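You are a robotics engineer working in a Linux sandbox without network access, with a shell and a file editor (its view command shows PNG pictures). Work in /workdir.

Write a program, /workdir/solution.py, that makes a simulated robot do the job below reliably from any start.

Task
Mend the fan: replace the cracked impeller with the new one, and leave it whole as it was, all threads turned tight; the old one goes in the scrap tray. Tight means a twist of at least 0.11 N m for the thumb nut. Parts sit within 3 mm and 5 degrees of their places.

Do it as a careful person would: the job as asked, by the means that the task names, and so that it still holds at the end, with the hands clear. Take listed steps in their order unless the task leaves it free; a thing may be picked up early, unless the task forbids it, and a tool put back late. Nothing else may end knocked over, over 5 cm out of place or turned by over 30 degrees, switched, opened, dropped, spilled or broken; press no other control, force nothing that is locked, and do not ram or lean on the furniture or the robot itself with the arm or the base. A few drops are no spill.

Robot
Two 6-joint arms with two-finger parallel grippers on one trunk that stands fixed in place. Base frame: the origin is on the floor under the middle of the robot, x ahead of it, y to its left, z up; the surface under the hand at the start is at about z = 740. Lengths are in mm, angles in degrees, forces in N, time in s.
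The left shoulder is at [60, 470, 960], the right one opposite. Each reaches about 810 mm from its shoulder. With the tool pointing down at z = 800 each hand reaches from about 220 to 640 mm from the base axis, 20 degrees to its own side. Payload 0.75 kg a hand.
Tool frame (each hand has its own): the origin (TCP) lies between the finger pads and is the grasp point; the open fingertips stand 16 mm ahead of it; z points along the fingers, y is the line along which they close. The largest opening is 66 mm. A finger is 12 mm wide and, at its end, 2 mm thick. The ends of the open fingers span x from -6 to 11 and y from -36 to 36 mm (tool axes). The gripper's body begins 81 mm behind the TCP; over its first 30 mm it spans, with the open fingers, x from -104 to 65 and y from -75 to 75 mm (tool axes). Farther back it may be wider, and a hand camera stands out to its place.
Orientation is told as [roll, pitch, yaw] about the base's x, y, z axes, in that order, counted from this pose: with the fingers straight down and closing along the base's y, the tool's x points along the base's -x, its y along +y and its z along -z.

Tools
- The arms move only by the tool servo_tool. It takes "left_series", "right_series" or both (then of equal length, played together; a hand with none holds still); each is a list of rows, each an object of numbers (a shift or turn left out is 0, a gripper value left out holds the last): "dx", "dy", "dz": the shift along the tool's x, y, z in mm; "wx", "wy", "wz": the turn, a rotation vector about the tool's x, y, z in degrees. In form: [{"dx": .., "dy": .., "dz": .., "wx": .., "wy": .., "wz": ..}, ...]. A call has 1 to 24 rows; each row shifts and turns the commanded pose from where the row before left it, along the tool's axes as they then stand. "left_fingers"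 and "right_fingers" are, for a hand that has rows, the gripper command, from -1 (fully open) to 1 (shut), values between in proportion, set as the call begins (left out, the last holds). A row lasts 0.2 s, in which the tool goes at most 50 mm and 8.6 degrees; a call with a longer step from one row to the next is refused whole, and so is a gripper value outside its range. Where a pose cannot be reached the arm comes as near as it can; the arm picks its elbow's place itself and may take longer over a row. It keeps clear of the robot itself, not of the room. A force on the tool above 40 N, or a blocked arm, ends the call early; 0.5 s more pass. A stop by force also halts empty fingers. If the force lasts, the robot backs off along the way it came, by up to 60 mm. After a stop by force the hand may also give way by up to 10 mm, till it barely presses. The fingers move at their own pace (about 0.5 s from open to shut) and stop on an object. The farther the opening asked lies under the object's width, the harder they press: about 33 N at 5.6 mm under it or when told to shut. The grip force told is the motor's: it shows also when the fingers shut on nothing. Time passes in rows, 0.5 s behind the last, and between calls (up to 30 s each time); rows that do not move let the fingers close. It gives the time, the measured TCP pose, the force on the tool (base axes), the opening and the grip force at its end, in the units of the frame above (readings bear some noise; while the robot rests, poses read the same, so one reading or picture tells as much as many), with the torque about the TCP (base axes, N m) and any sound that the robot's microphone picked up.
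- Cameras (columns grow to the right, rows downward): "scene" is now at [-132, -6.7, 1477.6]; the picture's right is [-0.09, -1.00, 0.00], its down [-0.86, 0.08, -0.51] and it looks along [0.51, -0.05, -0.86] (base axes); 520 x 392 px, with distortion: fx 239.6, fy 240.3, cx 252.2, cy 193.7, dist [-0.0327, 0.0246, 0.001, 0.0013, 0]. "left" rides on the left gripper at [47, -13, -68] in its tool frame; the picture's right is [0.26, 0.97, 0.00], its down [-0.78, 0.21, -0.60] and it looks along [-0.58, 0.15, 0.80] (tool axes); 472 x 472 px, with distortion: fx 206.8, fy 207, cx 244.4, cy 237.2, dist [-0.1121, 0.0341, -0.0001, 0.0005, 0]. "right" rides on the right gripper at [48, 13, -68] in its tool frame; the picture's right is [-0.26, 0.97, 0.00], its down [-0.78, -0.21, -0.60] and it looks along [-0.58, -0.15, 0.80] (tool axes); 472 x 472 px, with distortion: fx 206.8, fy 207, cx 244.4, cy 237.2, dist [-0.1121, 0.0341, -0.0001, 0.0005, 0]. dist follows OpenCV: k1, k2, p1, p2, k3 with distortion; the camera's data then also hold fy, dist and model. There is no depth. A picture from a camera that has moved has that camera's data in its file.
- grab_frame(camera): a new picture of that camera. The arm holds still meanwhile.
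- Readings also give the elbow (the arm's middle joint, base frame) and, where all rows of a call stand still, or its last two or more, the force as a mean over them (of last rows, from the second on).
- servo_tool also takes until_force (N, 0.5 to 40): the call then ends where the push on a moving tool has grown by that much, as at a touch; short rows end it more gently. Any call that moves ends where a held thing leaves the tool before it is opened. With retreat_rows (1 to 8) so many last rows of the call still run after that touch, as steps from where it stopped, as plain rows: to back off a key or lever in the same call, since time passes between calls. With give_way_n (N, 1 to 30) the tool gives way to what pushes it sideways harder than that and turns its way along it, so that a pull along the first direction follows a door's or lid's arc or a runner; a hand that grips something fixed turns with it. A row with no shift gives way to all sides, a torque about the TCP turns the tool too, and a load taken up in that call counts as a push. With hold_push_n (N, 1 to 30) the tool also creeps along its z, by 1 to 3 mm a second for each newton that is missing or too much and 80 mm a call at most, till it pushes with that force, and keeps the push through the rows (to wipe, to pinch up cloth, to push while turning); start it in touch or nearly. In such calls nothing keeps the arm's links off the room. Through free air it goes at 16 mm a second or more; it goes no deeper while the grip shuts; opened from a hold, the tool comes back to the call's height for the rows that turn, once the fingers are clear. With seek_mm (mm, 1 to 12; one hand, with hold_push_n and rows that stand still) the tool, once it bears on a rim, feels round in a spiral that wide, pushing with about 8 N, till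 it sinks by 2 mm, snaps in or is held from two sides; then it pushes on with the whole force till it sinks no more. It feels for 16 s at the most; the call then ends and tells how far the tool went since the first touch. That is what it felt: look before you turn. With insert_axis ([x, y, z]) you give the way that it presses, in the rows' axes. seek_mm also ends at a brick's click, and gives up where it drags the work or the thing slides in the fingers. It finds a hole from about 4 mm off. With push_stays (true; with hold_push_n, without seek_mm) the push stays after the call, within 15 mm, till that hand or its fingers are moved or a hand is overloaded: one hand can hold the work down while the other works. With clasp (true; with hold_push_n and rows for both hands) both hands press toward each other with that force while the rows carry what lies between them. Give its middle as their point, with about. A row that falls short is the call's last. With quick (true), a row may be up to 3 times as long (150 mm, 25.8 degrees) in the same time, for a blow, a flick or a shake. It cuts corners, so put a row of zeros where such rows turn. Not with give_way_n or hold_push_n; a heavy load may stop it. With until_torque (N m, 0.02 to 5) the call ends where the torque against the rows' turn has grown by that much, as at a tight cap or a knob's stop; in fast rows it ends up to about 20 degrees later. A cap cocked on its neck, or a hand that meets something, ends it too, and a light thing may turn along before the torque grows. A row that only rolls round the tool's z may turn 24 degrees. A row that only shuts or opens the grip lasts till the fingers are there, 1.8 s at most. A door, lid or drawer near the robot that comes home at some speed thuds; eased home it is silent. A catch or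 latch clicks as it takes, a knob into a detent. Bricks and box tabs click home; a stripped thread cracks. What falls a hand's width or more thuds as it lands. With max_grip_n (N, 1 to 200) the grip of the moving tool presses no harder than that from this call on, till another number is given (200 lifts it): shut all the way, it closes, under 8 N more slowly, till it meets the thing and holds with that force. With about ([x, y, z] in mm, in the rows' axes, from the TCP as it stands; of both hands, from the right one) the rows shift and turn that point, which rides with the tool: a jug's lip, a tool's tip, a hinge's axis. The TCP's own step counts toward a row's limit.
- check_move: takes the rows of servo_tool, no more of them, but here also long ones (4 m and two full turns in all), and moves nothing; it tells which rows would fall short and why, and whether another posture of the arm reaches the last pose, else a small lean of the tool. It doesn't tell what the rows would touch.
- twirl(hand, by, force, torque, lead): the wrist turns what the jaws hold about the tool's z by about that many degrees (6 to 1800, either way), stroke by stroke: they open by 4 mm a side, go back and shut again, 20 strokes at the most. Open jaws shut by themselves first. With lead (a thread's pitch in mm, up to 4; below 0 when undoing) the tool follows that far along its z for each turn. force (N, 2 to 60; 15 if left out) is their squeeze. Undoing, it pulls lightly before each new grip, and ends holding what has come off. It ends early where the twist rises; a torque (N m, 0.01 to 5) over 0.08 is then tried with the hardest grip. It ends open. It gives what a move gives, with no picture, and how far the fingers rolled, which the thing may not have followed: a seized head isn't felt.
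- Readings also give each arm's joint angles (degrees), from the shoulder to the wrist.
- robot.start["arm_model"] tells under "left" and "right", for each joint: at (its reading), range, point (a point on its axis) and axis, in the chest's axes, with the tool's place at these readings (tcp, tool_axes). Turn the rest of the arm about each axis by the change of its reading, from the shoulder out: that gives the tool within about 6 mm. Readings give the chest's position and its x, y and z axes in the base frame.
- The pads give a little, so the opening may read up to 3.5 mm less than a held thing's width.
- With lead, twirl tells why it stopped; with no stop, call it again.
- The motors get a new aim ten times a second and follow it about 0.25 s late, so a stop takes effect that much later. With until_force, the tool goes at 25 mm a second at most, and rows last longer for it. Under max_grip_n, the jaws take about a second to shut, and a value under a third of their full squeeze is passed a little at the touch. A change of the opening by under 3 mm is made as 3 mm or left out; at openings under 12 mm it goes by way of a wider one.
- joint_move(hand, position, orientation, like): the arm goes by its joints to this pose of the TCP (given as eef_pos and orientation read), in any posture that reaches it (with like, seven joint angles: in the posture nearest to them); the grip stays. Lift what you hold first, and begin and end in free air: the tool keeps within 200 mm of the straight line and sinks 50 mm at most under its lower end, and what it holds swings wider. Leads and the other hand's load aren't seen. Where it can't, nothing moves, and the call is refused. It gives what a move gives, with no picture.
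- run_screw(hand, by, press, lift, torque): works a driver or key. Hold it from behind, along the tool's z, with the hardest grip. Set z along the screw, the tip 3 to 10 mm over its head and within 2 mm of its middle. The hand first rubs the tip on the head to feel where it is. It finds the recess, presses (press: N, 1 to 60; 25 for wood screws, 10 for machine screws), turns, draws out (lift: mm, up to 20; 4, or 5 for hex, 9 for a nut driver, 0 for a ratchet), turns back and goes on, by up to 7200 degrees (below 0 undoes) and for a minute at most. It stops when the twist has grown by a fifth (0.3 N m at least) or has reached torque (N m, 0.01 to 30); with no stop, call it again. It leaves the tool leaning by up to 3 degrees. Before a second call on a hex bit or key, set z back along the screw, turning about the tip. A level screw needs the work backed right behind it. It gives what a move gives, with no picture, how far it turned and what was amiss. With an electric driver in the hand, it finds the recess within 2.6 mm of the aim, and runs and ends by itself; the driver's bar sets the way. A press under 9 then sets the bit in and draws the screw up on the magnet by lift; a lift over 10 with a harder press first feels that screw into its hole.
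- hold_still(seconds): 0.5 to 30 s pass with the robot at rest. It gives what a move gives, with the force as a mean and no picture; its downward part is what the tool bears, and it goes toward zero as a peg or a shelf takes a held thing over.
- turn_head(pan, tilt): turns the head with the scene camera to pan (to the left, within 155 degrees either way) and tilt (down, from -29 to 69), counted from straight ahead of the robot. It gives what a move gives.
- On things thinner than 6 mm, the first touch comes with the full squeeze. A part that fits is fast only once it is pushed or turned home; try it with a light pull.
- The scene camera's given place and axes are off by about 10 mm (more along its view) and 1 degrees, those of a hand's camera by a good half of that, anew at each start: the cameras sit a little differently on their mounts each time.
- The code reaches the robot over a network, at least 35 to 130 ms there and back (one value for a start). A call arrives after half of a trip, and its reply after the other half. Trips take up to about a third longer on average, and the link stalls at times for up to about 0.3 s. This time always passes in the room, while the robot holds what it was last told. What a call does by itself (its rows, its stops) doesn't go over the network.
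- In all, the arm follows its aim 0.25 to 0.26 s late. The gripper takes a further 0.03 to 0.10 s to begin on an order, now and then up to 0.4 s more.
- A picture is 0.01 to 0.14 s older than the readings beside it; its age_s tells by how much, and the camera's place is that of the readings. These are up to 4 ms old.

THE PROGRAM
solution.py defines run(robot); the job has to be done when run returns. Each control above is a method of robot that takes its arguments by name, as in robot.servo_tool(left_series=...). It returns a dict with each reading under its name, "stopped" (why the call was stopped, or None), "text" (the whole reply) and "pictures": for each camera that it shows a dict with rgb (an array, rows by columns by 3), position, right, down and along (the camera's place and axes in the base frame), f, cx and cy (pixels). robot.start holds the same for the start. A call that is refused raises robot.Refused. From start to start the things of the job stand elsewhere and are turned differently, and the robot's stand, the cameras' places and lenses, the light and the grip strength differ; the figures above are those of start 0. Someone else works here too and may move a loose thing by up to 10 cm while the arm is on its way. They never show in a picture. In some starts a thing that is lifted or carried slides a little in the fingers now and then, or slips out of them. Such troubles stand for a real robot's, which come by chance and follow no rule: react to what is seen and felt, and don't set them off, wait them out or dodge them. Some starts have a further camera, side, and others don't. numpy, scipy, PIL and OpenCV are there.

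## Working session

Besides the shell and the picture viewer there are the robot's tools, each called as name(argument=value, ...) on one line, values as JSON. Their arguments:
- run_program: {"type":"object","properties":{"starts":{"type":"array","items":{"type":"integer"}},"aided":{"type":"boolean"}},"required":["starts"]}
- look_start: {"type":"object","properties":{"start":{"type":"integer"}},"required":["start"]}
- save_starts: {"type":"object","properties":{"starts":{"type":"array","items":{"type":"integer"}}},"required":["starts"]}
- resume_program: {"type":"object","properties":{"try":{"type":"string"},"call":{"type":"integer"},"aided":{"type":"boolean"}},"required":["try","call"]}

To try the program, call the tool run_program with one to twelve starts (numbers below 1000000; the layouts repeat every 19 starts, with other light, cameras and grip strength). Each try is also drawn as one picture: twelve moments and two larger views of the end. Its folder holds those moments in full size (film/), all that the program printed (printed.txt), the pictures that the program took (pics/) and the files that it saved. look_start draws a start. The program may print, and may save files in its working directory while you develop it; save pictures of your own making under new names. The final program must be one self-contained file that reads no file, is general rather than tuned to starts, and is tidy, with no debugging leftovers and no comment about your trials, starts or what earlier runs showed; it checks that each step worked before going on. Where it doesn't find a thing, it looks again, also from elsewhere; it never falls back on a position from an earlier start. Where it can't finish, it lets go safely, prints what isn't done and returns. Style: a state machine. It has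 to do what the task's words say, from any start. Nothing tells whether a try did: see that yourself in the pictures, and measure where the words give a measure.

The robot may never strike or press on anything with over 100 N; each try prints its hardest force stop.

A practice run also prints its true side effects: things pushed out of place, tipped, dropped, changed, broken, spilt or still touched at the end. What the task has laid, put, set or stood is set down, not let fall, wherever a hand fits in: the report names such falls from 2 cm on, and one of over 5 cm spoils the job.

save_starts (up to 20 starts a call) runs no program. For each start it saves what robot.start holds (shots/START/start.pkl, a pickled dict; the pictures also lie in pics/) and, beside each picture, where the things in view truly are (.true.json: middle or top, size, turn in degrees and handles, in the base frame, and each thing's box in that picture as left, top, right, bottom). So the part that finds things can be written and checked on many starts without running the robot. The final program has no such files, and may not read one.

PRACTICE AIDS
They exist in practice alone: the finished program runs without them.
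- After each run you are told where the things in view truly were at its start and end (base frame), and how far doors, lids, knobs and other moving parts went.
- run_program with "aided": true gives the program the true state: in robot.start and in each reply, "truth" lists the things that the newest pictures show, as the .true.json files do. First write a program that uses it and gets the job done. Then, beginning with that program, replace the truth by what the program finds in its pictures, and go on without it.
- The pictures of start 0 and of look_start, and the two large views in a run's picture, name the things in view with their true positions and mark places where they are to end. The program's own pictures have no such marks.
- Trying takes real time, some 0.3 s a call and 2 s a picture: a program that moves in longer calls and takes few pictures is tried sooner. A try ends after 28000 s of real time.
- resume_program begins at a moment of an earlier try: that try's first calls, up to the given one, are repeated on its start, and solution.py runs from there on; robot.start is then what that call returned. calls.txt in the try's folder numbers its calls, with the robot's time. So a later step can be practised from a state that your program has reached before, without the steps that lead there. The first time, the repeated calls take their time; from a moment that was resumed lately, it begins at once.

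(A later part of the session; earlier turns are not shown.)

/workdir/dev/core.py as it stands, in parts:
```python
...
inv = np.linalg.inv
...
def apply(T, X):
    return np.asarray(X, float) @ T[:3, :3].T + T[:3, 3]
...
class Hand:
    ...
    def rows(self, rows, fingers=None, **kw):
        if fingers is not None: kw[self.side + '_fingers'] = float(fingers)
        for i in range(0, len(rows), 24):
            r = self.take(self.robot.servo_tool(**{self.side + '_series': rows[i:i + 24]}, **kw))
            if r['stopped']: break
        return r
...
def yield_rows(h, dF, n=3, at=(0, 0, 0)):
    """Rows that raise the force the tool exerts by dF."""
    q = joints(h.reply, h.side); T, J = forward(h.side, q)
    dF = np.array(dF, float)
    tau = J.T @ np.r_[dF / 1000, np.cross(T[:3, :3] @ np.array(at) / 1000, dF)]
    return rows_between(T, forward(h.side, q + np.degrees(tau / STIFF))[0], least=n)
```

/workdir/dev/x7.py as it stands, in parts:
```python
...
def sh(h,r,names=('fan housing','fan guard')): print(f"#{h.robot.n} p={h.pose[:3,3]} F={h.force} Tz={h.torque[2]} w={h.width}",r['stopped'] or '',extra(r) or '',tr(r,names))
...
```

```bash
cd /workdir; ls; ls dev runs; wc -l dev/*.py; cat dev/core.py
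```

```text
dev
pics
runs
shots
solution.py
start0
dev:
base.py
core.py
fing.pkl
fing1.py
fing2.py
fing3.py
h1.py
h2.py
k1.py
k2.py
k3.py
lg.py
logw.py
mont.py
mount.pkl
ortho.py
t1.py
vis0.py
x1.py
x2.py
x3.py
x4.py
x5.py
x6.py
x7.py

runs:
002_start0
003_start0
003_start1
003_start10
003_start11
003_start2
003_start3
003_start4
003_start5
003_start6
003_start7
003_start8
003_start9
004_start0
005_start0
006_start0
007_start0
008_start0
009_start0
010_start0
   20 dev/base.py
  310 dev/core.py
   18 dev/fing1.py
   21 dev/fing2.py
   72 dev/fing3.py
    7 dev/h1.py
   53 dev/h2.py
   20 dev/k1.py
   11 dev/k2.py
   20 dev/k3.py
    8 dev/lg.py
   23 dev/logw.py
   21 dev/mont.py
   18 dev/ortho.py
   20 dev/t1.py
   62 dev/vis0.py
   18 dev/x1.py
   26 dev/x2.py
   18 dev/x3.py
    7 dev/x4.py
    9 dev/x5.py
   29 dev/x6.py
   43 dev/x7.py
  854 total
import cv2
import numpy as np
from scipy.ndimage import gaussian_filter, gaussian_filter1d, map_coordinates
from scipy.spatial import ConvexHull
from scipy.spatial.transform import Rotation

TABLE_Z = 740.0
DOWN = np.diag([-1.0, 1.0, -1.0])

def turn(vec):
    return Rotation.from_rotvec(np.array(vec, float), degrees=True).as_matrix()
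def turn_of(R):
    return Rotation.from_matrix(R).as_rotvec(degrees=True)
def frame(p=(0, 0, 0), R=None):
    T = np.eye(4); T[:3, 3] = p
    if R is not None: T[:3, :3] = R
    return T
def flat(x, y, z=0.0, yaw=0.0):
    return frame((x, y, z), turn((0, 0, yaw)))
def twist(v):
    return frame(v[:3], turn(v[3:]))
def twist_of(T):
    return np.r_[T[:3, 3], turn_of(T[:3, :3])]
inv = np.linalg.inv
norm = np.linalg.norm
def apply(T, X):
    return np.asarray(X, float) @ T[:3, :3].T + T[:3, 3]
def yaw_of(T):
    return np.degrees(np.arctan2(T[1, 0], T[0, 0]))
def wrap(a, period=360.0):
    return (a + period / 2) % period - period / 2
def reading_pose(r, side):
    R = Rotation.from_euler('xyz', r[side + '_orientation'], degrees=True).as_matrix() @ DOWN
    return frame(r[side + '_eef_pos'], R)
def camera_pose(pic):
    u, _, vt = np.linalg.svd(np.array([pic['right'], pic['down'], pic['along']], float).T)
    return frame(pic['position'], u @ vt)

class View:
    def __init__(self, pic):
        self.pic = pic
        self.rgb = gaussian_filter(np.asarray(pic['rgb'], np.float32), (0.7, 0.7, 0))
        self.size = np.array(self.rgb.shape[1::-1])
        self.focal = np.array([pic['f'], pic.get('fy', pic['f'])], float)
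        self.centre = np.array([pic['cx'], pic['cy']], float)
        self.dist = np.array(pic.get('dist', np.zeros(5)), float)
        self.pose = camera_pose(pic)
        self.blockers = []
    def _warp(self, xy):
        k1, k2, p1, p2, k3 = self.dist
        x, y = xy[..., 0], xy[..., 1]
        r2 = x * x + y * y
        gain = 1 + r2 * (k1 + r2 * (k2 + r2 * k3))
        shift = np.stack([2 * p1 * x * y + p2 * (r2 + 2 * x * x), p1 * (r2 + 2 * y * y) + 2 * p2 * x * y], -1)
        return gain[..., None], shift
    def project(self, X):
        xy = X[..., :2] / np.maximum(X[..., 2:], 1.0)
        gain, shift = self._warp(xy)
        return (xy * gain + shift) * self.focal + self.centre
    def rays(self, uv):
        seen = (np.asarray(uv, float) - self.centre) / self.focal
        xy = seen
        for _ in range(12):
            gain, shift = self._warp(xy)
            xy = (seen - shift) / gain
        return np.concatenate([xy, np.ones_like(xy[..., :1])], -1)
    def inside(self, uv, margin=3):
        return ((uv > margin) & (uv < self.size - 1 - margin)).all(-1)

def sample(img, uv):
    return map_coordinates(img, [uv[..., 1], uv[..., 0]], order=1, mode='nearest')

def line(a, b, n, sign=0):
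    a, b = np.array(a, float), np.array(b, float)
    t = np.linspace(0, 1, n)[:, None]
    return np.c_[a + (b - a) * t, np.tile((b - a) / norm(b - a), (n, 1)), np.full(n, sign)]
def ring(r, z, n, sign=0, at=(0, 0)):
    a = np.arange(n) * 2 * np.pi / n
    c, s = np.cos(a), np.sin(a)
    return np.c_[at[0] + r * c, at[1] + r * s, np.full(n, z), -s, c, 0 * a, np.full(n, sign)]
def solid(points, grow=0.0):
    planes = np.unique(ConvexHull(np.array(points, float)).equations.round(6), axis=0)
    planes[:, 3] -= grow
    return planes
def drum(*levels, grow=0.0):
    return solid(np.vstack([ring(r, z, 16)[:, :3] for r, z in levels]), grow)
def moved(T, planes):
    return planes @ inv(T)
def blocked(eye, X, solids):
    out = np.zeros(len(X), bool)
    for planes in solids:
        at_eye = planes[:, :3] @ eye + planes[:, 3]
        slope = (X - eye) @ planes[:, :3].T
        t = -at_eye / np.where(abs(slope) < 1e-9, 1e-9, slope)
        enter = np.where(slope < -1e-9, t, 0.0).max(1)
        leave = np.where(slope > -1e-9, t, 1.0).min(1)
        out |= np.maximum(enter, 0) < np.minimum(leave, 1.0)
    return out

def outline(view, T, edges):
    X = apply(T, edges[:, :3])
    uv = view.project(X)
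    along = view.project(X + 0.1 * edges[:, 3:6] @ T[:3, :3].T) - uv
    along /= norm(along, axis=1)[:, None] + 1e-12
    return X, uv, np.c_[-along[:, 1], along[:, 0]]
def visible(view, T, edges):
    X = apply(T, edges[:, :3])
    return edges[(X[:, 2] > 10) & view.inside(view.project(X)) & ~blocked(np.zeros(3), X, view.blockers)]
def snap(img, uv, normal, sign, reach):
    s = np.arange(-reach - 0.5, reach + 0.51, 0.25)
    grad = 4 * gaussian_filter1d(sample(img, uv[:, None] + normal[:, None] * s[None, :, None]), 2, axis=1, order=1, mode='nearest')
    grad = np.where(sign[:, None] == 0, abs(grad), grad * sign[:, None])
    peak = np.zeros_like(grad, bool)
    peak[:, 3:-3] = (grad[:, 3:-3] >= grad[:, 2:-4]) & (grad[:, 3:-3] > grad[:, 4:-2])
    k = np.clip((grad * peak * (1 - 0.4 * (s / reach) ** 2)).argmax(1), 1, len(s) - 2)
    i = np.arange(len(uv))
    a, b, c = grad[i, k - 1], grad[i, k], grad[i, k + 1]
    return s[k] + 0.25 * np.clip(0.5 * (a - c) / (a - 2 * b + c - 1e-9), -1, 1), b * peak[i, k]

def fit(view, img, T0, model, sigma, reaches=(5, 3, 2, 1.5), least=2.0, pivot=(0, 0, 0), start=None):
    """T0: object in camera frame."""
    P = frame(pivot); T0 = T0 @ P
    x = np.zeros(6) if start is None else twist_of(inv(T0) @ start @ P)
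    at = lambda v: T0 @ twist(v) @ inv(P)
    prior = np.diag(1 / np.array(sigma, float) ** 2)
    info = prior
    for reach in reaches:
        T = at(x)
        edges = visible(view, T, model(inv(T)[:3, 3]))
        if len(edges) < 8:
            return T, 0.0, 0, prior
        X, uv, normal = outline(view, T, edges)
        off, strength = snap(img, uv, normal, edges[:, 6], reach)
        J = np.stack([((view.project(apply(at(x + d), edges[:, :3])) - uv) * normal).sum(1) / 0.01 for d in np.eye(6) * 0.01], 1)
        step = np.zeros(6)
        for scale in np.geomspace(reach * 0.7, max(0.3, reach * 0.15), 5):
            res = off - J @ step
            w = (strength > least) / (1 + (res / scale) ** 2) ** 2 / max(scale, 0.5) ** 2 * 0.5
            info = J.T @ (J * w[:, None]) + prior
            step = np.linalg.solve(info, J.T @ (w * off) - prior @ x)
        x = x + step
    good = (abs(off - J @ step) < 0.8) & (strength > least)
    view.last = (uv, good)
    return at(x), good.mean(), int(good.sum()), info

def search(view, img, T0, model, shifts, yaws=(0,), gap=2.5, cap=25.0):
    """Best of the poses T0 @ flat(shift, yaw)."""
    best = (-np.inf, T0)
    for yaw in yaws:
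        T = T0 @ flat(0, 0, 0, yaw)
        edges = model(inv(T)[:3, 3])
        X, _, normal = outline(view, T, edges)
        Y = X[None] + (shifts @ T0[:3, :3].T)[:, None]
        uv = view.project(Y)
        step = sample(img, uv + gap * normal) - sample(img, uv - gap * normal)
        sign = edges[:, 6]
        step = np.clip(np.where(sign == 0, 0.3 * abs(step), step * sign), -cap, cap)
        seen = view.inside(uv) & (Y[..., 2] > 10)
        if view.blockers: seen &= sample(view.open_mask(), uv) > 0.5
        score = (step * seen).sum(1) / len(edges)
        k = score.argmax()
        if score[k] > best[0]:
            best = (score[k], T0 @ flat(*shifts[k], yaw))
    return best[1], best[0]
def open_mask(self):
    if not hasattr(self, '_open'):
        w, h = self.size
        uv = np.stack(np.meshgrid(np.arange(0, w, 4) + 1.5, np.arange(0, h, 4) + 1.5), -1)
        hit = blocked(np.zeros(3), self.rays(uv).reshape(-1, 3) * 400, self.blockers).reshape(uv.shape[:2])
        self._open = cv2.resize((~hit).astype(np.float32), (int(w), int(h)))
    return self._open
View.open_mask = open_mask
def grid(rx, ry, step, zs=(0,)):
    return np.array([(x, y, z) for x in np.arange(-rx, rx + 0.01, step) for y in np.arange(-ry, ry + 0.01, step) for z in zs], float)

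FINGER_LINES = (((8.9, 2.73, 14.0), (13.81, 12.96, -10.0), 14, 1), ((6.5, -0.1, 16.3), (0.0, 0.05, 14.75), 5, -1), ((-2.29, 0.3, 12.0), (-17.77, 4.6, -30.0), 18, -1))
def finger_edges(width):
    out = []
    for s in (1, -1):
        for a, b, n, sign in FINGER_LINES:
            a, b = ((np.array(q) + (0, width / 2, 0)) * (1, s, 1) for q in (a, b))
            out.append(line(a, b, n, -sign * s))
    return np.vstack(out)
FINGER_TIP = [(8.4, 0, 16.5), (-1.5, 0, 14.5), (8.4, 2, 16.5), (-1.5, 2, 14.5), (17, 19, -25), (-17, 19, -25), (18, 4.5, -30), (-18, 4.5, -30)]
FINGER_ROOT = [(x, y, z) for x in (-20, 20) for y, z in ((5, -32), (16, -26), (38, -27), (48, -37), (56, -75), (9, -75))]
def finger_solids(width):
    return [solid((np.array(pts) + (0, width / 2, 0)) * (1, s, 1), 1.2) for s in (1, -1) for pts in (FINGER_TIP, FINGER_ROOT)]

PLATE_Z, PLATE_LOW, FLANGE_Z = 10.2, 8.0, 31.6
FLANGES = [solid([(s * x, y, z) for x in (106, 110) for y in (-75, 75) for z in (6, FLANGE_Z - 1)], 0.5) for s in (1, -1)]
GUARD_SOLID = drum((64.5, 33), (64.5, 46), (58, 62), (17, 90))
SHROUD_SOLID = drum((62, 10), (62, 43))
def plate_edges(eye, solids=(SHROUD_SOLID,)):
    e = [ring(7, 10.5, 14, 1, (sx * 92, sy * 60)) for sx in (1, -1) for sy in (1, -1)]
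    for s in (1, -1):
        z = PLATE_LOW if s * eye[1] > 75 else PLATE_Z
        e.append(line((s * 100, s * 75, z), (-s * 100, s * 75, z), 30, -1))
        e.append(line((s * 110, -s * 72, FLANGE_Z), (s * 110, s * 72, FLANGE_Z), 20, -1))
        e.append(line((s * 106.1, -s * 72, FLANGE_Z), (s * 106.1, s * 72, FLANGE_Z), 12, 1))
    e = np.vstack(e)
    return e[~blocked(eye, e[:, :3], list(solids) + FLANGES)]
def closed_fan_edges(eye):
    return np.vstack([plate_edges(eye, (SHROUD_SOLID, GUARD_SOLID)), ring(16, 89, 30, -1), ring(63.5, 45.7, 40, 0)])

def rows_between(A, B, step=25.0, angle=7.0, least=1):
    d = twist_of(inv(A) @ B)
    n = int(max(least, np.ceil(norm(d[:3]) / step), np.ceil(norm(d[3:]) / angle)))
    rows = []
    for i in range(n):
        shift = turn(d[3:] * i / n).T @ d[:3] / n
        rows.append(dict(zip(('dx', 'dy', 'dz', 'wx', 'wy', 'wz'), map(float, np.r_[shift, d[3:] / n]))))
    return rows

class Hand:
    def __init__(self, robot, side):
        self.robot, self.side = robot, side
        self.take(robot.start)
        self.given_mount = inv(self.read) @ camera_pose(robot.start['pictures'][side])
        self.mount = self.given_mount
        self.fix = np.eye(4)
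    def take(self, r):
        self.reply = r
        self.read = reading_pose(r, self.side)
        self.width = r[self.side + '_width']
        self.force = np.array(r[self.side + '_force'])
        self.torque = np.array(r[self.side + '_torque'])
        return r
    @property
    def pose(self):
        return self.fix @ self.read
    def rows(self, rows, fingers=None, **kw):
        if fingers is not None: kw[self.side + '_fingers'] = float(fingers)
        for i in range(0, len(rows), 24):
            r = self.take(self.robot.servo_tool(**{self.side + '_series': rows[i:i + 24]}, **kw))
            if r['stopped']: break
        return r
    def move(self, T, step=25.0, least=1, **kw):
        return self.rows(rows_between(self.pose, T, step, least=least), **kw)
    def settle(self, T, tol=1.0, ang=0.7, tries=6, **kw):
        for i in range(tries):
            d = twist_of(inv(self.pose) @ T)
            if norm(d[:3]) < tol and norm(d[3:]) < ang: break
            self.move(T, **kw)
        return twist_of(inv(self.pose) @ T), i
    def open_to(self, w, n=2, **kw):
        return self.rows([{}] * n, fingers=np.clip(1 - w / 33.0, -1, 1), **kw)
    def look(self):
        view = View(self.robot.grab_frame(camera=self.side)['pictures'][self.side])
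        view.blockers = [moved(inv(self.mount), s) for s in finger_solids(self.width)]
        view.cam = self.pose @ self.mount
        return view
    def calibrate(self):
        view = self.look(); view.blockers = []
        edges = finger_edges(self.width)
        img = view.rgb.max(2)
        T0 = inv(self.given_mount)
        shifts = grid(15, 15, 1.0, np.arange(-20, 21, 4)) @ T0[:3, :3]
        T, score = search(view, np.log(img + 8), T0, lambda eye: edges, shifts, gap=3, cap=0.6)
        T, share, n, info = fit(view, img, T0, lambda eye: edges, (5, 5, 5, .4, .4, .4), (6, 3, 2, 1.5), pivot=self.given_mount[:3, 3], start=T)
        self.mount = inv(T)
        return share, score
    def track(self, obj, model, sigma=(4, 4, 4, 2, 2, 2), reaches=(6, 4, 2, 1.5), wide=False):
        view = self.look()
        T0 = inv(view.cam) @ obj; T = None
        if wide:
            T, sc = search(view, view.rgb[..., 2], T0, model, grid(30, 30, 3), np.arange(-9, 10, 3))
        T, share, n, info = fit(view, view.rgb[..., 2], T0, model, sigma, reaches, start=T)
        self.fix = obj @ inv(T) @ inv(self.mount) @ inv(self.read)
        self.view = view
        return round(share, 2), n
def down(p, yaw=0.0):
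    return frame(p, turn((0, 0, yaw)) @ DOWN)
SHOULDER = {'left': np.array([60.0, 470.0, 960.0]), 'right': np.array([60.0, -470.0, 960.0])}
def stretch(side, T):
    return norm(apply(T, (0, 0, -200)) - SHOULDER[side])
def leaning(tip, heading, lean, roll=0.0, point=(3.3, 0, 15.5)):
    """Tool pose with the fingertips at tip, pointing towards heading, leaning by lean from the vertical."""
    return frame(tip, turn((0, 0, heading)) @ turn((0, -lean, 0)) @ DOWN @ turn((0, 0, roll))) @ frame(-np.array(point))
UPPER, UPPER_RISE, FORE, WRIST = 305.84, 78.78, 300.0, 200.0
MIRROR = {'left': np.array([-1, 1, 1, -1, 1, -1]), 'right': np.ones(6)}
TOOL_ON_WRIST = np.array([[0.0, 0, 1], [0, 1, 0], [-1, 0, 0]])
def forward(side, q):
    """Tool pose and Jacobian (mm and rad per rad)."""
    q = np.array(q, float) * MIRROR[side]
    links = ((2, (0, 0, 0)), (1, (59.5, 0, 300.0)), (1, (FORE, 0, 0)), (0, (0, 0, 0)), (1, (0, 0, 0)), (0, (WRIST, 0, 0)))
    T = frame(SHOULDER[side]); axes = []; points = []
    for angle, (axis, link) in zip(q - (0, 0, 90, 0, 0, 0), links):
        axes.append(T[:3, axis]); points.append(T[:3, 3])
        T = T @ frame(R=turn(np.eye(3)[axis] * angle)) @ frame(link)
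    axes = np.array(axes) * MIRROR[side][:, None]
    return T @ frame(R=TOOL_ON_WRIST), np.vstack([np.cross(axes, T[:3, 3] - np.array(points)).T, axes.T])
def inverse(side, T):
    w = apply(T, (0, 0, -WRIST)) - SHOULDER[side]
    d = min(norm(w), UPPER + FORE - 1e-3)
    rise = np.degrees(np.arctan2(w[2], np.hypot(w[0], w[1])))
    q1 = np.degrees(np.arctan2(w[1], w[0]))
    upper = rise + np.degrees(np.arccos((UPPER ** 2 + d * d - FORE ** 2) / (2 * UPPER * d)))
    fore = rise - np.degrees(np.arccos((FORE ** 2 + d * d - UPPER ** 2) / (2 * FORE * d)))
    q2 = UPPER_RISE - upper
    R = (turn((0, 0, q1)) @ turn((0, -fore, 0))).T @ T[:3, :3] @ TOOL_ON_WRIST.T
    return np.r_[q1, q2, 90 - fore - q2, Rotation.from_matrix(R).as_euler('XYX', degrees=True)] * MIRROR[side]
def joints(r, side):
    return np.delete(np.array(r[side + '_joint angles'], float), 2)
STIFF = np.array([70.0, 110.0, 110.0, 40.0, 40.0, 10.0])
def yield_rows(h, dF, n=3, at=(0, 0, 0)):
    """Rows that raise the force the tool exerts by dF."""
    q = joints(h.reply, h.side); T, J = forward(h.side, q)
    dF = np.array(dF, float)
    tau = J.T @ np.r_[dF / 1000, np.cross(T[:3, :3] @ np.array(at) / 1000, dF)]
    return rows_between(T, forward(h.side, q + np.degrees(tau / STIFF))[0], least=n)
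```

```bash
cd /workdir/dev; cat logw.py x7.py lg.py mont.py
```

```text
import pickle
np.set_printoptions(precision=1, suppress=True, linewidth=200)
class Logged:
    def __init__(self, robot):
        self.r = robot; self.start = robot.start; self.Refused = robot.Refused; self.log = [('start', {}, robot.start, {})]; self.n = 0
    def __getattr__(self, name):
        def call(**kw):
            x = getattr(self.r, name)(**kw); self.n += 1
            self.log.append((name, kw, x, {})); return x
        return call
    def note(self, **kw): self.log[-1][3].update(kw)
    def save(self): pickle.dump(self.log, open('log.pkl', 'wb'))
def thing(r, name):
    return next((t for t in r.get('truth', []) if t['name'] == name), None)
def brief(h):
    r = h.reply; P = h.pose
    return f"#{h.robot.n} t={r['time']} p={P[:3,3]} tilt={turn_of(P[:3,:3]@DOWN)} F={h.force} T={r[h.side+'_torque']} w={h.width} g={r[h.side+'_grip_force']} stop={r['stopped']}"
def extra(r):
    return [l for l in r['text'].split('\n') if not l.startswith(('left_', 'right_', 'chest', 'head', 'time', 'left joints', 'right joints'))]
def run(robot):
    robot = Logged(robot)
    try: main(robot)
    finally: robot.save()
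def tr(r,names=('fan housing','fan guard')): return [(t['name'][4:8],*[int(v) for v in t['centre']],int(t['yaw']),t['tilt']) for t in r['truth'] if t['name'] in names]
def sh(h,r,names=('fan housing','fan guard')): print(f"#{h.robot.n} p={h.pose[:3,3]} F={h.force} Tz={h.torque[2]} w={h.width}",r['stopped'] or '',extra(r) or '',tr(r,names))
up=lambda T,z: frame((0,0,z))@T
def opening(robot):
    h=Hand(robot,'right'); g=Hand(robot,'left'); t=thing(robot.start,'fan housing'); H=flat(*t['centre'][:2],740,t['yaw']); c=H[:3,3]
    h.calibrate(); g.calibrate()
    tip=apply(H,(60,-40,10.2)); head=np.degrees(np.arctan2(*(tip-SHOULDER['left'])[1::-1]))
    P=leaning(tip,head,33,160)
    g.move(up(leaning(tip,head,20,80),170),fingers=1)
    g.move(up(P,110))
    g.track(H,closed_fan_edges,(15,15,10,4,4,4),(10,8,5,3,2,1.5),wide=True)
    g.settle(up(P,5),2,1)
    for want in (8,14,20,26,30,32):
        r=g.rows(yield_rows(g,np.array([0,0,-want])+g.force*[.5,.5,1],at=(3,0,15)))
    h.take(r)
    h.move(down(c+[0,0,170],20)); 
    h.track(H,closed_fan_edges,(15,15,10,4,4,4),(10,8,5,3,2,1.5),wide=True)
    h.settle(down(c+[0,0,115],20)); h.track(H,closed_fan_edges)
    G=down(c+[0,0,89+15-14],20)@frame((-2.5,0,0))
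    h.settle(G); h.track(H,closed_fan_edges)
    r=h.rows([{}]*4,fingers=1)
    for i in range(12):
        r=h.rows([{'dz':-2}]*3); sh(h,r)
        if h.pose[2,3]>845: break
    h.move(up(G,60)); h.look()
    g.take(h.reply); g.rows(rows_between(g.pose,up(g.pose,40),step=8)); g.move(up(P,120)); g.move(leaning((330,150,960),head,10,160))
    Q=frame((-120,-180,0))@G
    h.move(up(Q,40)); h.settle(up(Q,-23),2,1)
    r=h.rows([{'dz':2}]*12,until_force=6); sh(h,r)
    r=h.open_to(66,3); h.look(); h.move(up(Q,40)); sh(h,h.reply); h.look()
    return h,g,H,c
def main(robot):
    h,g,H,c=opening(robot)
    for T in (down(c+[0,0,130],20),down(c+[0,0,85],20),down(c+[0,0,85],-30),down(c+[0,0,85],80),leaning(c+[-30,-30,80],40,-20),leaning(c+[-60,-60,70],40,0),leaning(c+[-95,-95,50],40,15)):
        h.move(T); print(h.track(H,plate_edges,(8,8,8,3,3,3),(8,5,3,2,1.5))); robot.note(cam=h.pose@h.mount,mount=h.mount,width=h.width)
    h.move(down(c+[0,0,120],20)); h.track(H,plate_edges)
    G=down(c+[0,0,64+15-12],20)@frame((-3,0,0))
    h.open_to(40); h.settle(up(G,18)); h.track(H,plate_edges); h.settle(G); print(h.track(H,plate_edges))
    N=('fan housing','thumb nut','cracked impeller')
    r=h.rows([{}]*4,fingers=1); sh(h,r,N); h.look()
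    for i in range(4):
        r=h.rows([{'wz':-5}]*3); sh(h,r,N)
    h.look()
exec(open('core.py').read()); exec(open('logw.py').read())
import sys
L=pickle.load(open(f'../runs/{sys.argv[1]}/log.pkl','rb'))
a,b=int(sys.argv[2]),int(sys.argv[3]); sides=sys.argv[4:] or ['left','right']
for i,(name,kw,r,nt) in enumerate(L):
    if not a<=i<=b or name=='grab_frame': continue
    who=''.join(k[0] for k in kw if k.endswith('_series')) or name
    print(i,who,*[f"{np.array(r[s+'_eef_pos'])} F{np.array(r[s+'_force'])}" for s in sides],(r['stopped'] or '')[:260])
import sys, cv2, numpy as np, os
def mont(files,out,cols=3,scale=1.0,rot=False,crop=None,gamma=1.0):
    ims=[]
    for f in files:
        im=cv2.imread(f)
        if crop: im=im[crop[1]:crop[3],crop[0]:crop[2]]
        if rot: im=im[::-1,::-1]
        im=cv2.resize(im,None,fx=scale,fy=scale,interpolation=cv2.INTER_CUBIC)
        if gamma!=1: im=(255*(im/255.)**gamma).astype(np.uint8)
        im=np.ascontiguousarray(im)
        cv2.putText(im,'/'.join(f.split('/')[-3::2])[-26:-4],(3,14),0,0.45,(0,255,255),1)
        ims.append(im)
    H=max(i.shape[0] for i in ims);W=max(i.shape[1] for i in ims)
    rows=(len(ims)+cols-1)//cols
    M=np.zeros((rows*H,cols*W,3),np.uint8)
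    for k,im in enumerate(ims): M[k//cols*H:k//cols*H+im.shape[0],k%cols*W:k%cols*W+im.shape[1]]=im
    cv2.imwrite(out,M)
if __name__=='__main__':
    import argparse
    a=argparse.ArgumentParser();a.add_argument('files',nargs='+');a.add_argument('-o',default='/tmp/m.png');a.add_argument('-c',type=int,default=3);a.add_argument('-s',type=float,default=1);a.add_argument('-r',action='store_true');a.add_argument('--crop',type=int,nargs=4);a.add_argument('-g',type=float,default=1)
    a=a.parse_args();mont(a.files,a.o,a.c,a.s,a.r,a.crop,a.g)
```

View /workdir/start0/pics/000_scene.png

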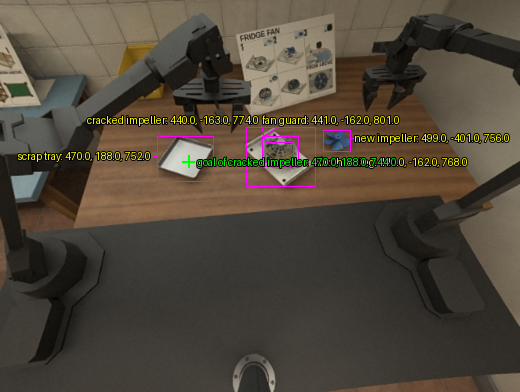

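```bash
cd /workdir/dev; cat x6.py; ls ../runs/009_start0 ../runs/009_start0/pics ../runs/009_start0/film; cat ../runs/009_start0/printed.txt | cut -c1-260 | head -70
```

```text
def tr(r): return [(t['name'][4:8],*[int(v) for v in t['centre']],int(t['yaw']),t['tilt']) for t in r['truth'] if t['name'] in('fan housing','fan guard')]
def sh(h,r): print(f"#{h.robot.n} p={h.pose[:3,3]} F={h.force} w={h.width} L={r['left_force']}",r['stopped'] or '',extra(r) or '',tr(r))
def main(robot):
    h=Hand(robot,'right'); g=Hand(robot,'left'); t=thing(robot.start,'fan housing'); H=flat(*t['centre'][:2],740,t['yaw']); c=H[:3,3]
    h.calibrate(); g.calibrate()
    tip=apply(H,(60,-40,10.2)); head=np.degrees(np.arctan2(*(tip-SHOULDER['left'])[1::-1]))
    P=leaning(tip,head,33,160); print(stretch('left',P),inverse('left',P))
    up=lambda T,z: frame((0,0,z))@T
    g.move(up(leaning(tip,head,20,80),170),fingers=1)
    g.move(up(P,110))
    print(g.track(H,closed_fan_edges,(15,15,10,4,4,4),(10,8,5,3,2,1.5),wide=True), twist_of(inv(g.read)@g.pose),brief(g))
    g.settle(up(P,50),2,1)
    print(g.track(H,closed_fan_edges), twist_of(inv(g.read)@g.pose))
    g.settle(up(P,5),2,1)
    print(g.track(H,closed_fan_edges), twist_of(inv(g.read)@g.pose), apply(inv(H)@g.pose,(3.3,0,15.5)))
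    for want in (8,14,20,26,30,32):
        r=g.rows(yield_rows(g,np.array([0,0,-want])+g.force*[.5,.5,1],at=(3,0,15))); print(g.force,apply(inv(H)@g.pose,(3.3,0,15.5)),tr(r))
    h.take(r)
    h.move(down(c+[0,0,170],20)); 
    h.track(H,closed_fan_edges,(15,15,10,4,4,4),(10,8,5,3,2,1.5),wide=True)
    h.settle(down(c+[0,0,115],20)); h.track(H,closed_fan_edges)
    G=down(c+[0,0,89+15-14],20)@frame((-2.5,0,0))
    h.settle(G); print(h.track(H,closed_fan_edges),brief(h))
    r=h.rows([{}]*4,fingers=1)
    robot.grab_frame(camera='scene')
    for i in range(12):
        r=h.rows(yield_rows(h,[0,0,3.5])); sh(h,r)
        if i%4==3: h.look()
        if h.pose[2,3]>860: break
../runs/009_start0:
calls.txt
film
film.png
log.pkl
pics
printed.txt
solution.py

../runs/009_start0/film:
00_0s.png
01_8s.png
02_14s.png
03_14s.png
04_19s.png
05_26s.png
06_31s.png
07_38s.png
08_38s.png
09_38s.png
10_44s.png
11_44s.png

../runs/009_start0/pics:
000_left.json
000_left.png
000_right.json
000_right.png
000_scene.json
000_scene.png
001_right.json
001_right.png
002_left.json
002_left.png
006_left.json
006_left.png
009_left.json
009_left.png
017_left.json
017_left.png
027_right.json
027_right.png
035_right.json
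035_right.png
042_right.json
042_right.png
045_scene.json
045_scene.png
050_right.json
050_right.png
584.6372183100544 [  64.1   66.7   41.6   -0.1   38.6 -159.8]
(np.float64(0.88), 115) [ 0.3 -0.4  0.9  2.6 -0.6  3. ] #5 t=8.4 p=[ 360.3 -154.8  871.2] tilt=[-32.1  23.7 129.3] F=[-5.   8.5  0.5] T=[-0.07, -0.05, 0.01] w=0.0 g=23.6 stop=None
(np.float64(0.29), 16) [ 2.2 -2.7  1.3  3.7 -0.9  3.5]
(np.float64(0.21), 9) [ 3.7 -6.7 -0.8  2.9 -1.6  4.1] [ 58.1 -41.1  15.3]
[ 4.6 -7.7 10.2] [ 58.1 -41.1  15. ] [('hous', 441, -162, 768, -146, 0), ('guar', 441, -162, 801, -146, 0)]
[-1.   2.4 19.7] [ 58.  -40.8  14.6] [('hous', 441, -162, 768, -146, 0), ('guar', 441, -162, 801, -146, 0)]
[ 0.8 -2.5 20.5] [ 57.9 -40.8  14.5] [('hous', 441, -162, 768, -146, 0), ('guar', 441, -162, 801, -146, 0)]
[ 5.6 -8.6 30.2] [ 57.8 -40.7  14.3] [('hous', 441, -162, 768, -146, 0), ('guar', 441, -162, 801, -146, 0)]
[-5.3  9.3 32.3] [ 57.8 -40.6  14.3] [('hous', 441, -162, 768, -146, 0), ('guar', 441, -162, 801, -146, 0)]
[-1.7  1.5 30. ] [ 57.9 -40.8  14.4] [('hous', 441, -162, 768, -146, 0), ('guar', 441, -162, 801, -146, 0)]
(np.float64(0.79), 112) #37 t=35.9 p=[ 445.5 -160.   829. ] tilt=[ 0.1 -0.3 19.9] F=[ 2.4  2.3 -0.1] T=[-0.01, 0.09, -0.03] w=66.0 g=0.1 stop=None
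#40 p=[ 446.2 -160.1  831.4] F=[1.7 1.6 1.1] w=30.4 L=[0.2, 0.0, 31.3]   [('hous', 441, -162, 768, -146, 0), ('guar', 441, -162, 801, -146, 0)]
#41 p=[ 446.  -160.1  831.6] F=[ -1.9  -2.3 -15.3] w=30.4 L=[-1.5, 1.8, 34.3]   [('hous', 441, -162, 768, -146, 0), ('guar', 441, -162, 801, -146, 0)]
#42 p=[ 445.8 -160.   832.3] F=[ -3.9  -2.5 -18.7] w=30.4 L=[-2.2, 4.9, 36.6]   [('hous', 441, -162, 769, -146, 0), ('guar', 441, -162, 802, -146, 0)]
#43 p=[ 456.9 -150.4  857. ] F=[ 0.2  0.5 -3.5] w=30.4 L=[-0.1, -0.8, 30.8]  ['heard: pop'] [('hous', 441, -161, 768, -146, 0), ('guar', 453, -152, 826, -146, 3)]
#45 p=[ 461.9 -147.6  869.2] F=[ 0.6  0.6 -3.3] w=30.4 L=[-0.2, -0.8, 32.8]   [('hous', 441, -161, 768, -146, 0), ('guar', 458, -149, 838, -146, 4)]
```

```bash
cd /workdir/dev; sed -i 's/^STIFF = .*/STIFF = np.array([100.0, 250.0, 270.0, 20.0, 110.0, 9.0])/' core.py
python3 - <<'E'
s=open('x7.py').read()
s=s.replace("""    for want in (8,14,20,26,30,32):
        r=g.rows(yield_rows(g,np.array([0,0,-want])+g.force*[.5,.5,1],at=(3,0,15)))
""","""    for want in (10,18,26,30,32,32):
        r=g.rows(yield_rows(g,(np.array([0,0,-want])+g.force)*[.5,.5,.9],at=(3,0,15))); print(g.force,apply(inv(H)@g.pose,(3.3,0,15.5)))
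""")
s=s.replace("r=h.rows([{'dz':-2}]*3); sh(h,r)","r=h.rows(yield_rows(h,[0,0,5])); sh(h,r)")
open('x7.py','w').write(s)
E
cat core.py logw.py x7.py > ../solution.py
```

```text
(no output)
```

run_program(starts=[0], aided=true)

```text
start 0: the program ran to its end; ended at 87 s after 83 calls; force stops 0; side effects: fan cracked is still touched; fan nut is still touched; picture: runs/011_start0/film.png
truly, at the start (base frame, mm): fan housing middle [441.0, -162.0, 768.0], turned -146.0 degrees; new impeller middle [499.0, -401.0, 756.0], turned -47.0 degrees; thumb nut middle [441.0, -162.0, 797.0], turned -146.0 degrees; fan guard middle [441.0, -162.0, 801.0], turned -146.0 degrees; cracked impeller middle [440.0, -163.0, 774.0], turned -146.0 degrees; fan scrap top [470.0, 188.0, 744.0], turned -116.0 degrees; scrap tray middle [470.0, 188.0, 752.0], turned -116.0 degrees
truly, at the end (base frame, mm): fan housing middle [443.0, -162.0, 768.0], turned -102.0 degrees; new impeller middle [499.0, -401.0, 756.0], turned -47.0 degrees; thumb nut middle [443.0, -162.0, 797.0], turned -102.0 degrees; fan guard middle [317.0, -335.0, 768.0], turned -147.0 degrees; cracked impeller middle [443.0, -163.0, 774.0], turned -102.0 degrees; fan scrap top [470.0, 188.0, 744.0], turned -116.0 degrees; scrap tray middle [470.0, 188.0, 752.0], turned -116.0 degrees; leaflet middle [826.0, -255.0, 873.0], turned -73.0 degrees
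2 -40.8  13.1]
#28 p=[ 441.1 -161.7  831.2] F=[-3.2  0.1 -6.6] Tz=-0.06 w=30.4   [('hous', 441, -162, 768, -146, 0), ('guar', 441, -162, 801, -146, 0)]
#29 p=[ 441.1 -161.7  831.3] F=[ 2.7  3.4 -7.2] Tz=-0.02 w=30.4   [('hous', 441, -162, 768, -146, 0), ('guar', 441, -162, 801, -146, 0)]
#30 p=[ 441.  -161.7  831.4] F=[ -2.7   0.3 -15.7] Tz=-0.03 w=30.4   [('hous', 441, -162, 768, -146, 0), ('guar', 441, -162, 801, -146, 0)]
#31 p=[ 440.9 -161.4  831.5] F=[  0.5   2.1 -15.8] Tz=0.0 w=30.4   [('hous', 441, -162, 768, -146, 0), ('guar', 441, -162, 801, -146, 0)]
#32 p=[ 441.  -161.3  831.8] F=[ -0.1   1.8 -19.2] Tz=-0.01 w=30.4   [('hous', 441, -161, 768, -146, 0), ('guar', 441, -161, 802, -146, 0)]
#33 p=[ 452.5 -155.1  858.3] F=[ 0.4  0.7 -2.2] Tz=0.01 w=30.4  ['heard: pop'] [('hous', 441, -161, 768, -146, 0), ('guar', 453, -155, 828, -147, 2)]
#42 p=[ 324.1 -340.7  800.8] F=[ 0.4 -0.4 -0.2] Tz=0.03 w=30.4 stopped in row 5 (right hand): the force on the tool changed by as much as was asked; the commanded pose now lies on the row's line, as far along as the tool got ["stopped in row 5 (right hand): the force on the tool changed by as much as was asked; the commanded pose now lies on the row's line, as far along as the tool got"] [('hous', 440, -160, 768, -147, 0), ('guar', 317, -335, 768, -147, 0)]
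#45 p=[ 318.3 -344.6  864.3] F=[-0.2 -0.2 -2.6] Tz=0.02 w=66.0   [('hous', 440, -160, 768, -147, 0), ('guar', 317, -335, 768, -147, 0)]
(np.float64(0.95), 108)
(np.float64(0.78), 75)
(np.float64(0.88), 115)
(np.float64(0.81), 84)
(np.float64(0.93), 148)
(np.float64(0.83), 114)
(np.float64(0.75), 50)
(np.float64(0.73), 58)
#77 p=[ 444.7 -161.1  807.3] F=[-2.  -1.6  3.8] Tz=-0.06 w=23.9   [('hous', 440, -160, 768, -147, 0), ('b nu', 440, -160, 797, -147, 0), ('ked ', 439, -161, 774, -147, 0)]
#79 p=[ 445.1 -160.6  806.9] F=[ 0.5 -0.5  0. ] Tz=-0.13 w=24.2   [('hous', 441, -160, 768, -136, 0), ('b nu', 441, -160, 797, -136, 0), ('ked ', 440, -161, 774, -136, 0)]
#80 p=[ 444.7 -160.9  806.6] F=[-3.1 -2.6 -0.6] Tz=-0.23 w=24.5   [('hous', 441, -161, 768, -125, 0), ('b nu', 441, -161, 797, -125, 0), ('ked ', 440, -162, 774, -125, 0)]
#81 p=[ 445.4 -160.8  806. ] F=[-1.7 -1.3  1.6] Tz=-0.33 w=24.8   [('hous', 442, -162, 768, -115, 0), ('b nu', 442, -162, 797, -114, 0), ('ked ', 441, -163, 774, -114, 0)]
#82 p=[ 446.  -160.4  805.8] F=[1.8 0.5 1.5] Tz=-0.28 w=24.8   [('hous', 443, -162, 768, -102, 0), ('b nu', 443, -162, 797, -102, 0), ('ked ', 443, -163, 774, -102, 0)]
```

```bash
cd /workdir/dev; head -6 ../runs/011_start0/printed.txt; ls ../runs/011_start0/pics/*.png | xargs -n1 basename | tr '\n' ' '; F=$(ls ../runs/011_start0/pics/*right.png | tail -15 | head -12); python3 mont.py $F -c 4 -s 0.85 -r -o /tmp/m.png
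```

```text
[-1.8  3.  10.3] [ 58.1 -41.1  13.5]
[ 0.9 -1.4 18.6] [ 58.  -40.8  13.2]
[-1.5  2.3 22.4] [ 58.2 -40.9  13.1]
[ 2.1 -4.2 32. ] [ 58.1 -40.5  12.9]
[ 0.3 -0.8 31.9] [ 58.2 -40.7  13. ]
[ 1.  -0.1 28.6] [ 58.2 -40.8  13.1]
000_left.png 000_right.png 000_scene.png 001_right.png 002_left.png 006_left.png 017_right.png 022_right.png 030_right.png 041_right.png 052_right.png 054_right.png 057_right.png 059_right.png 061_right.png 064_right.png 066_right.png 068_right.png 070_right.png 073_right.png 082_right.png 088_right.png 091_right.png 096_right.png 
```

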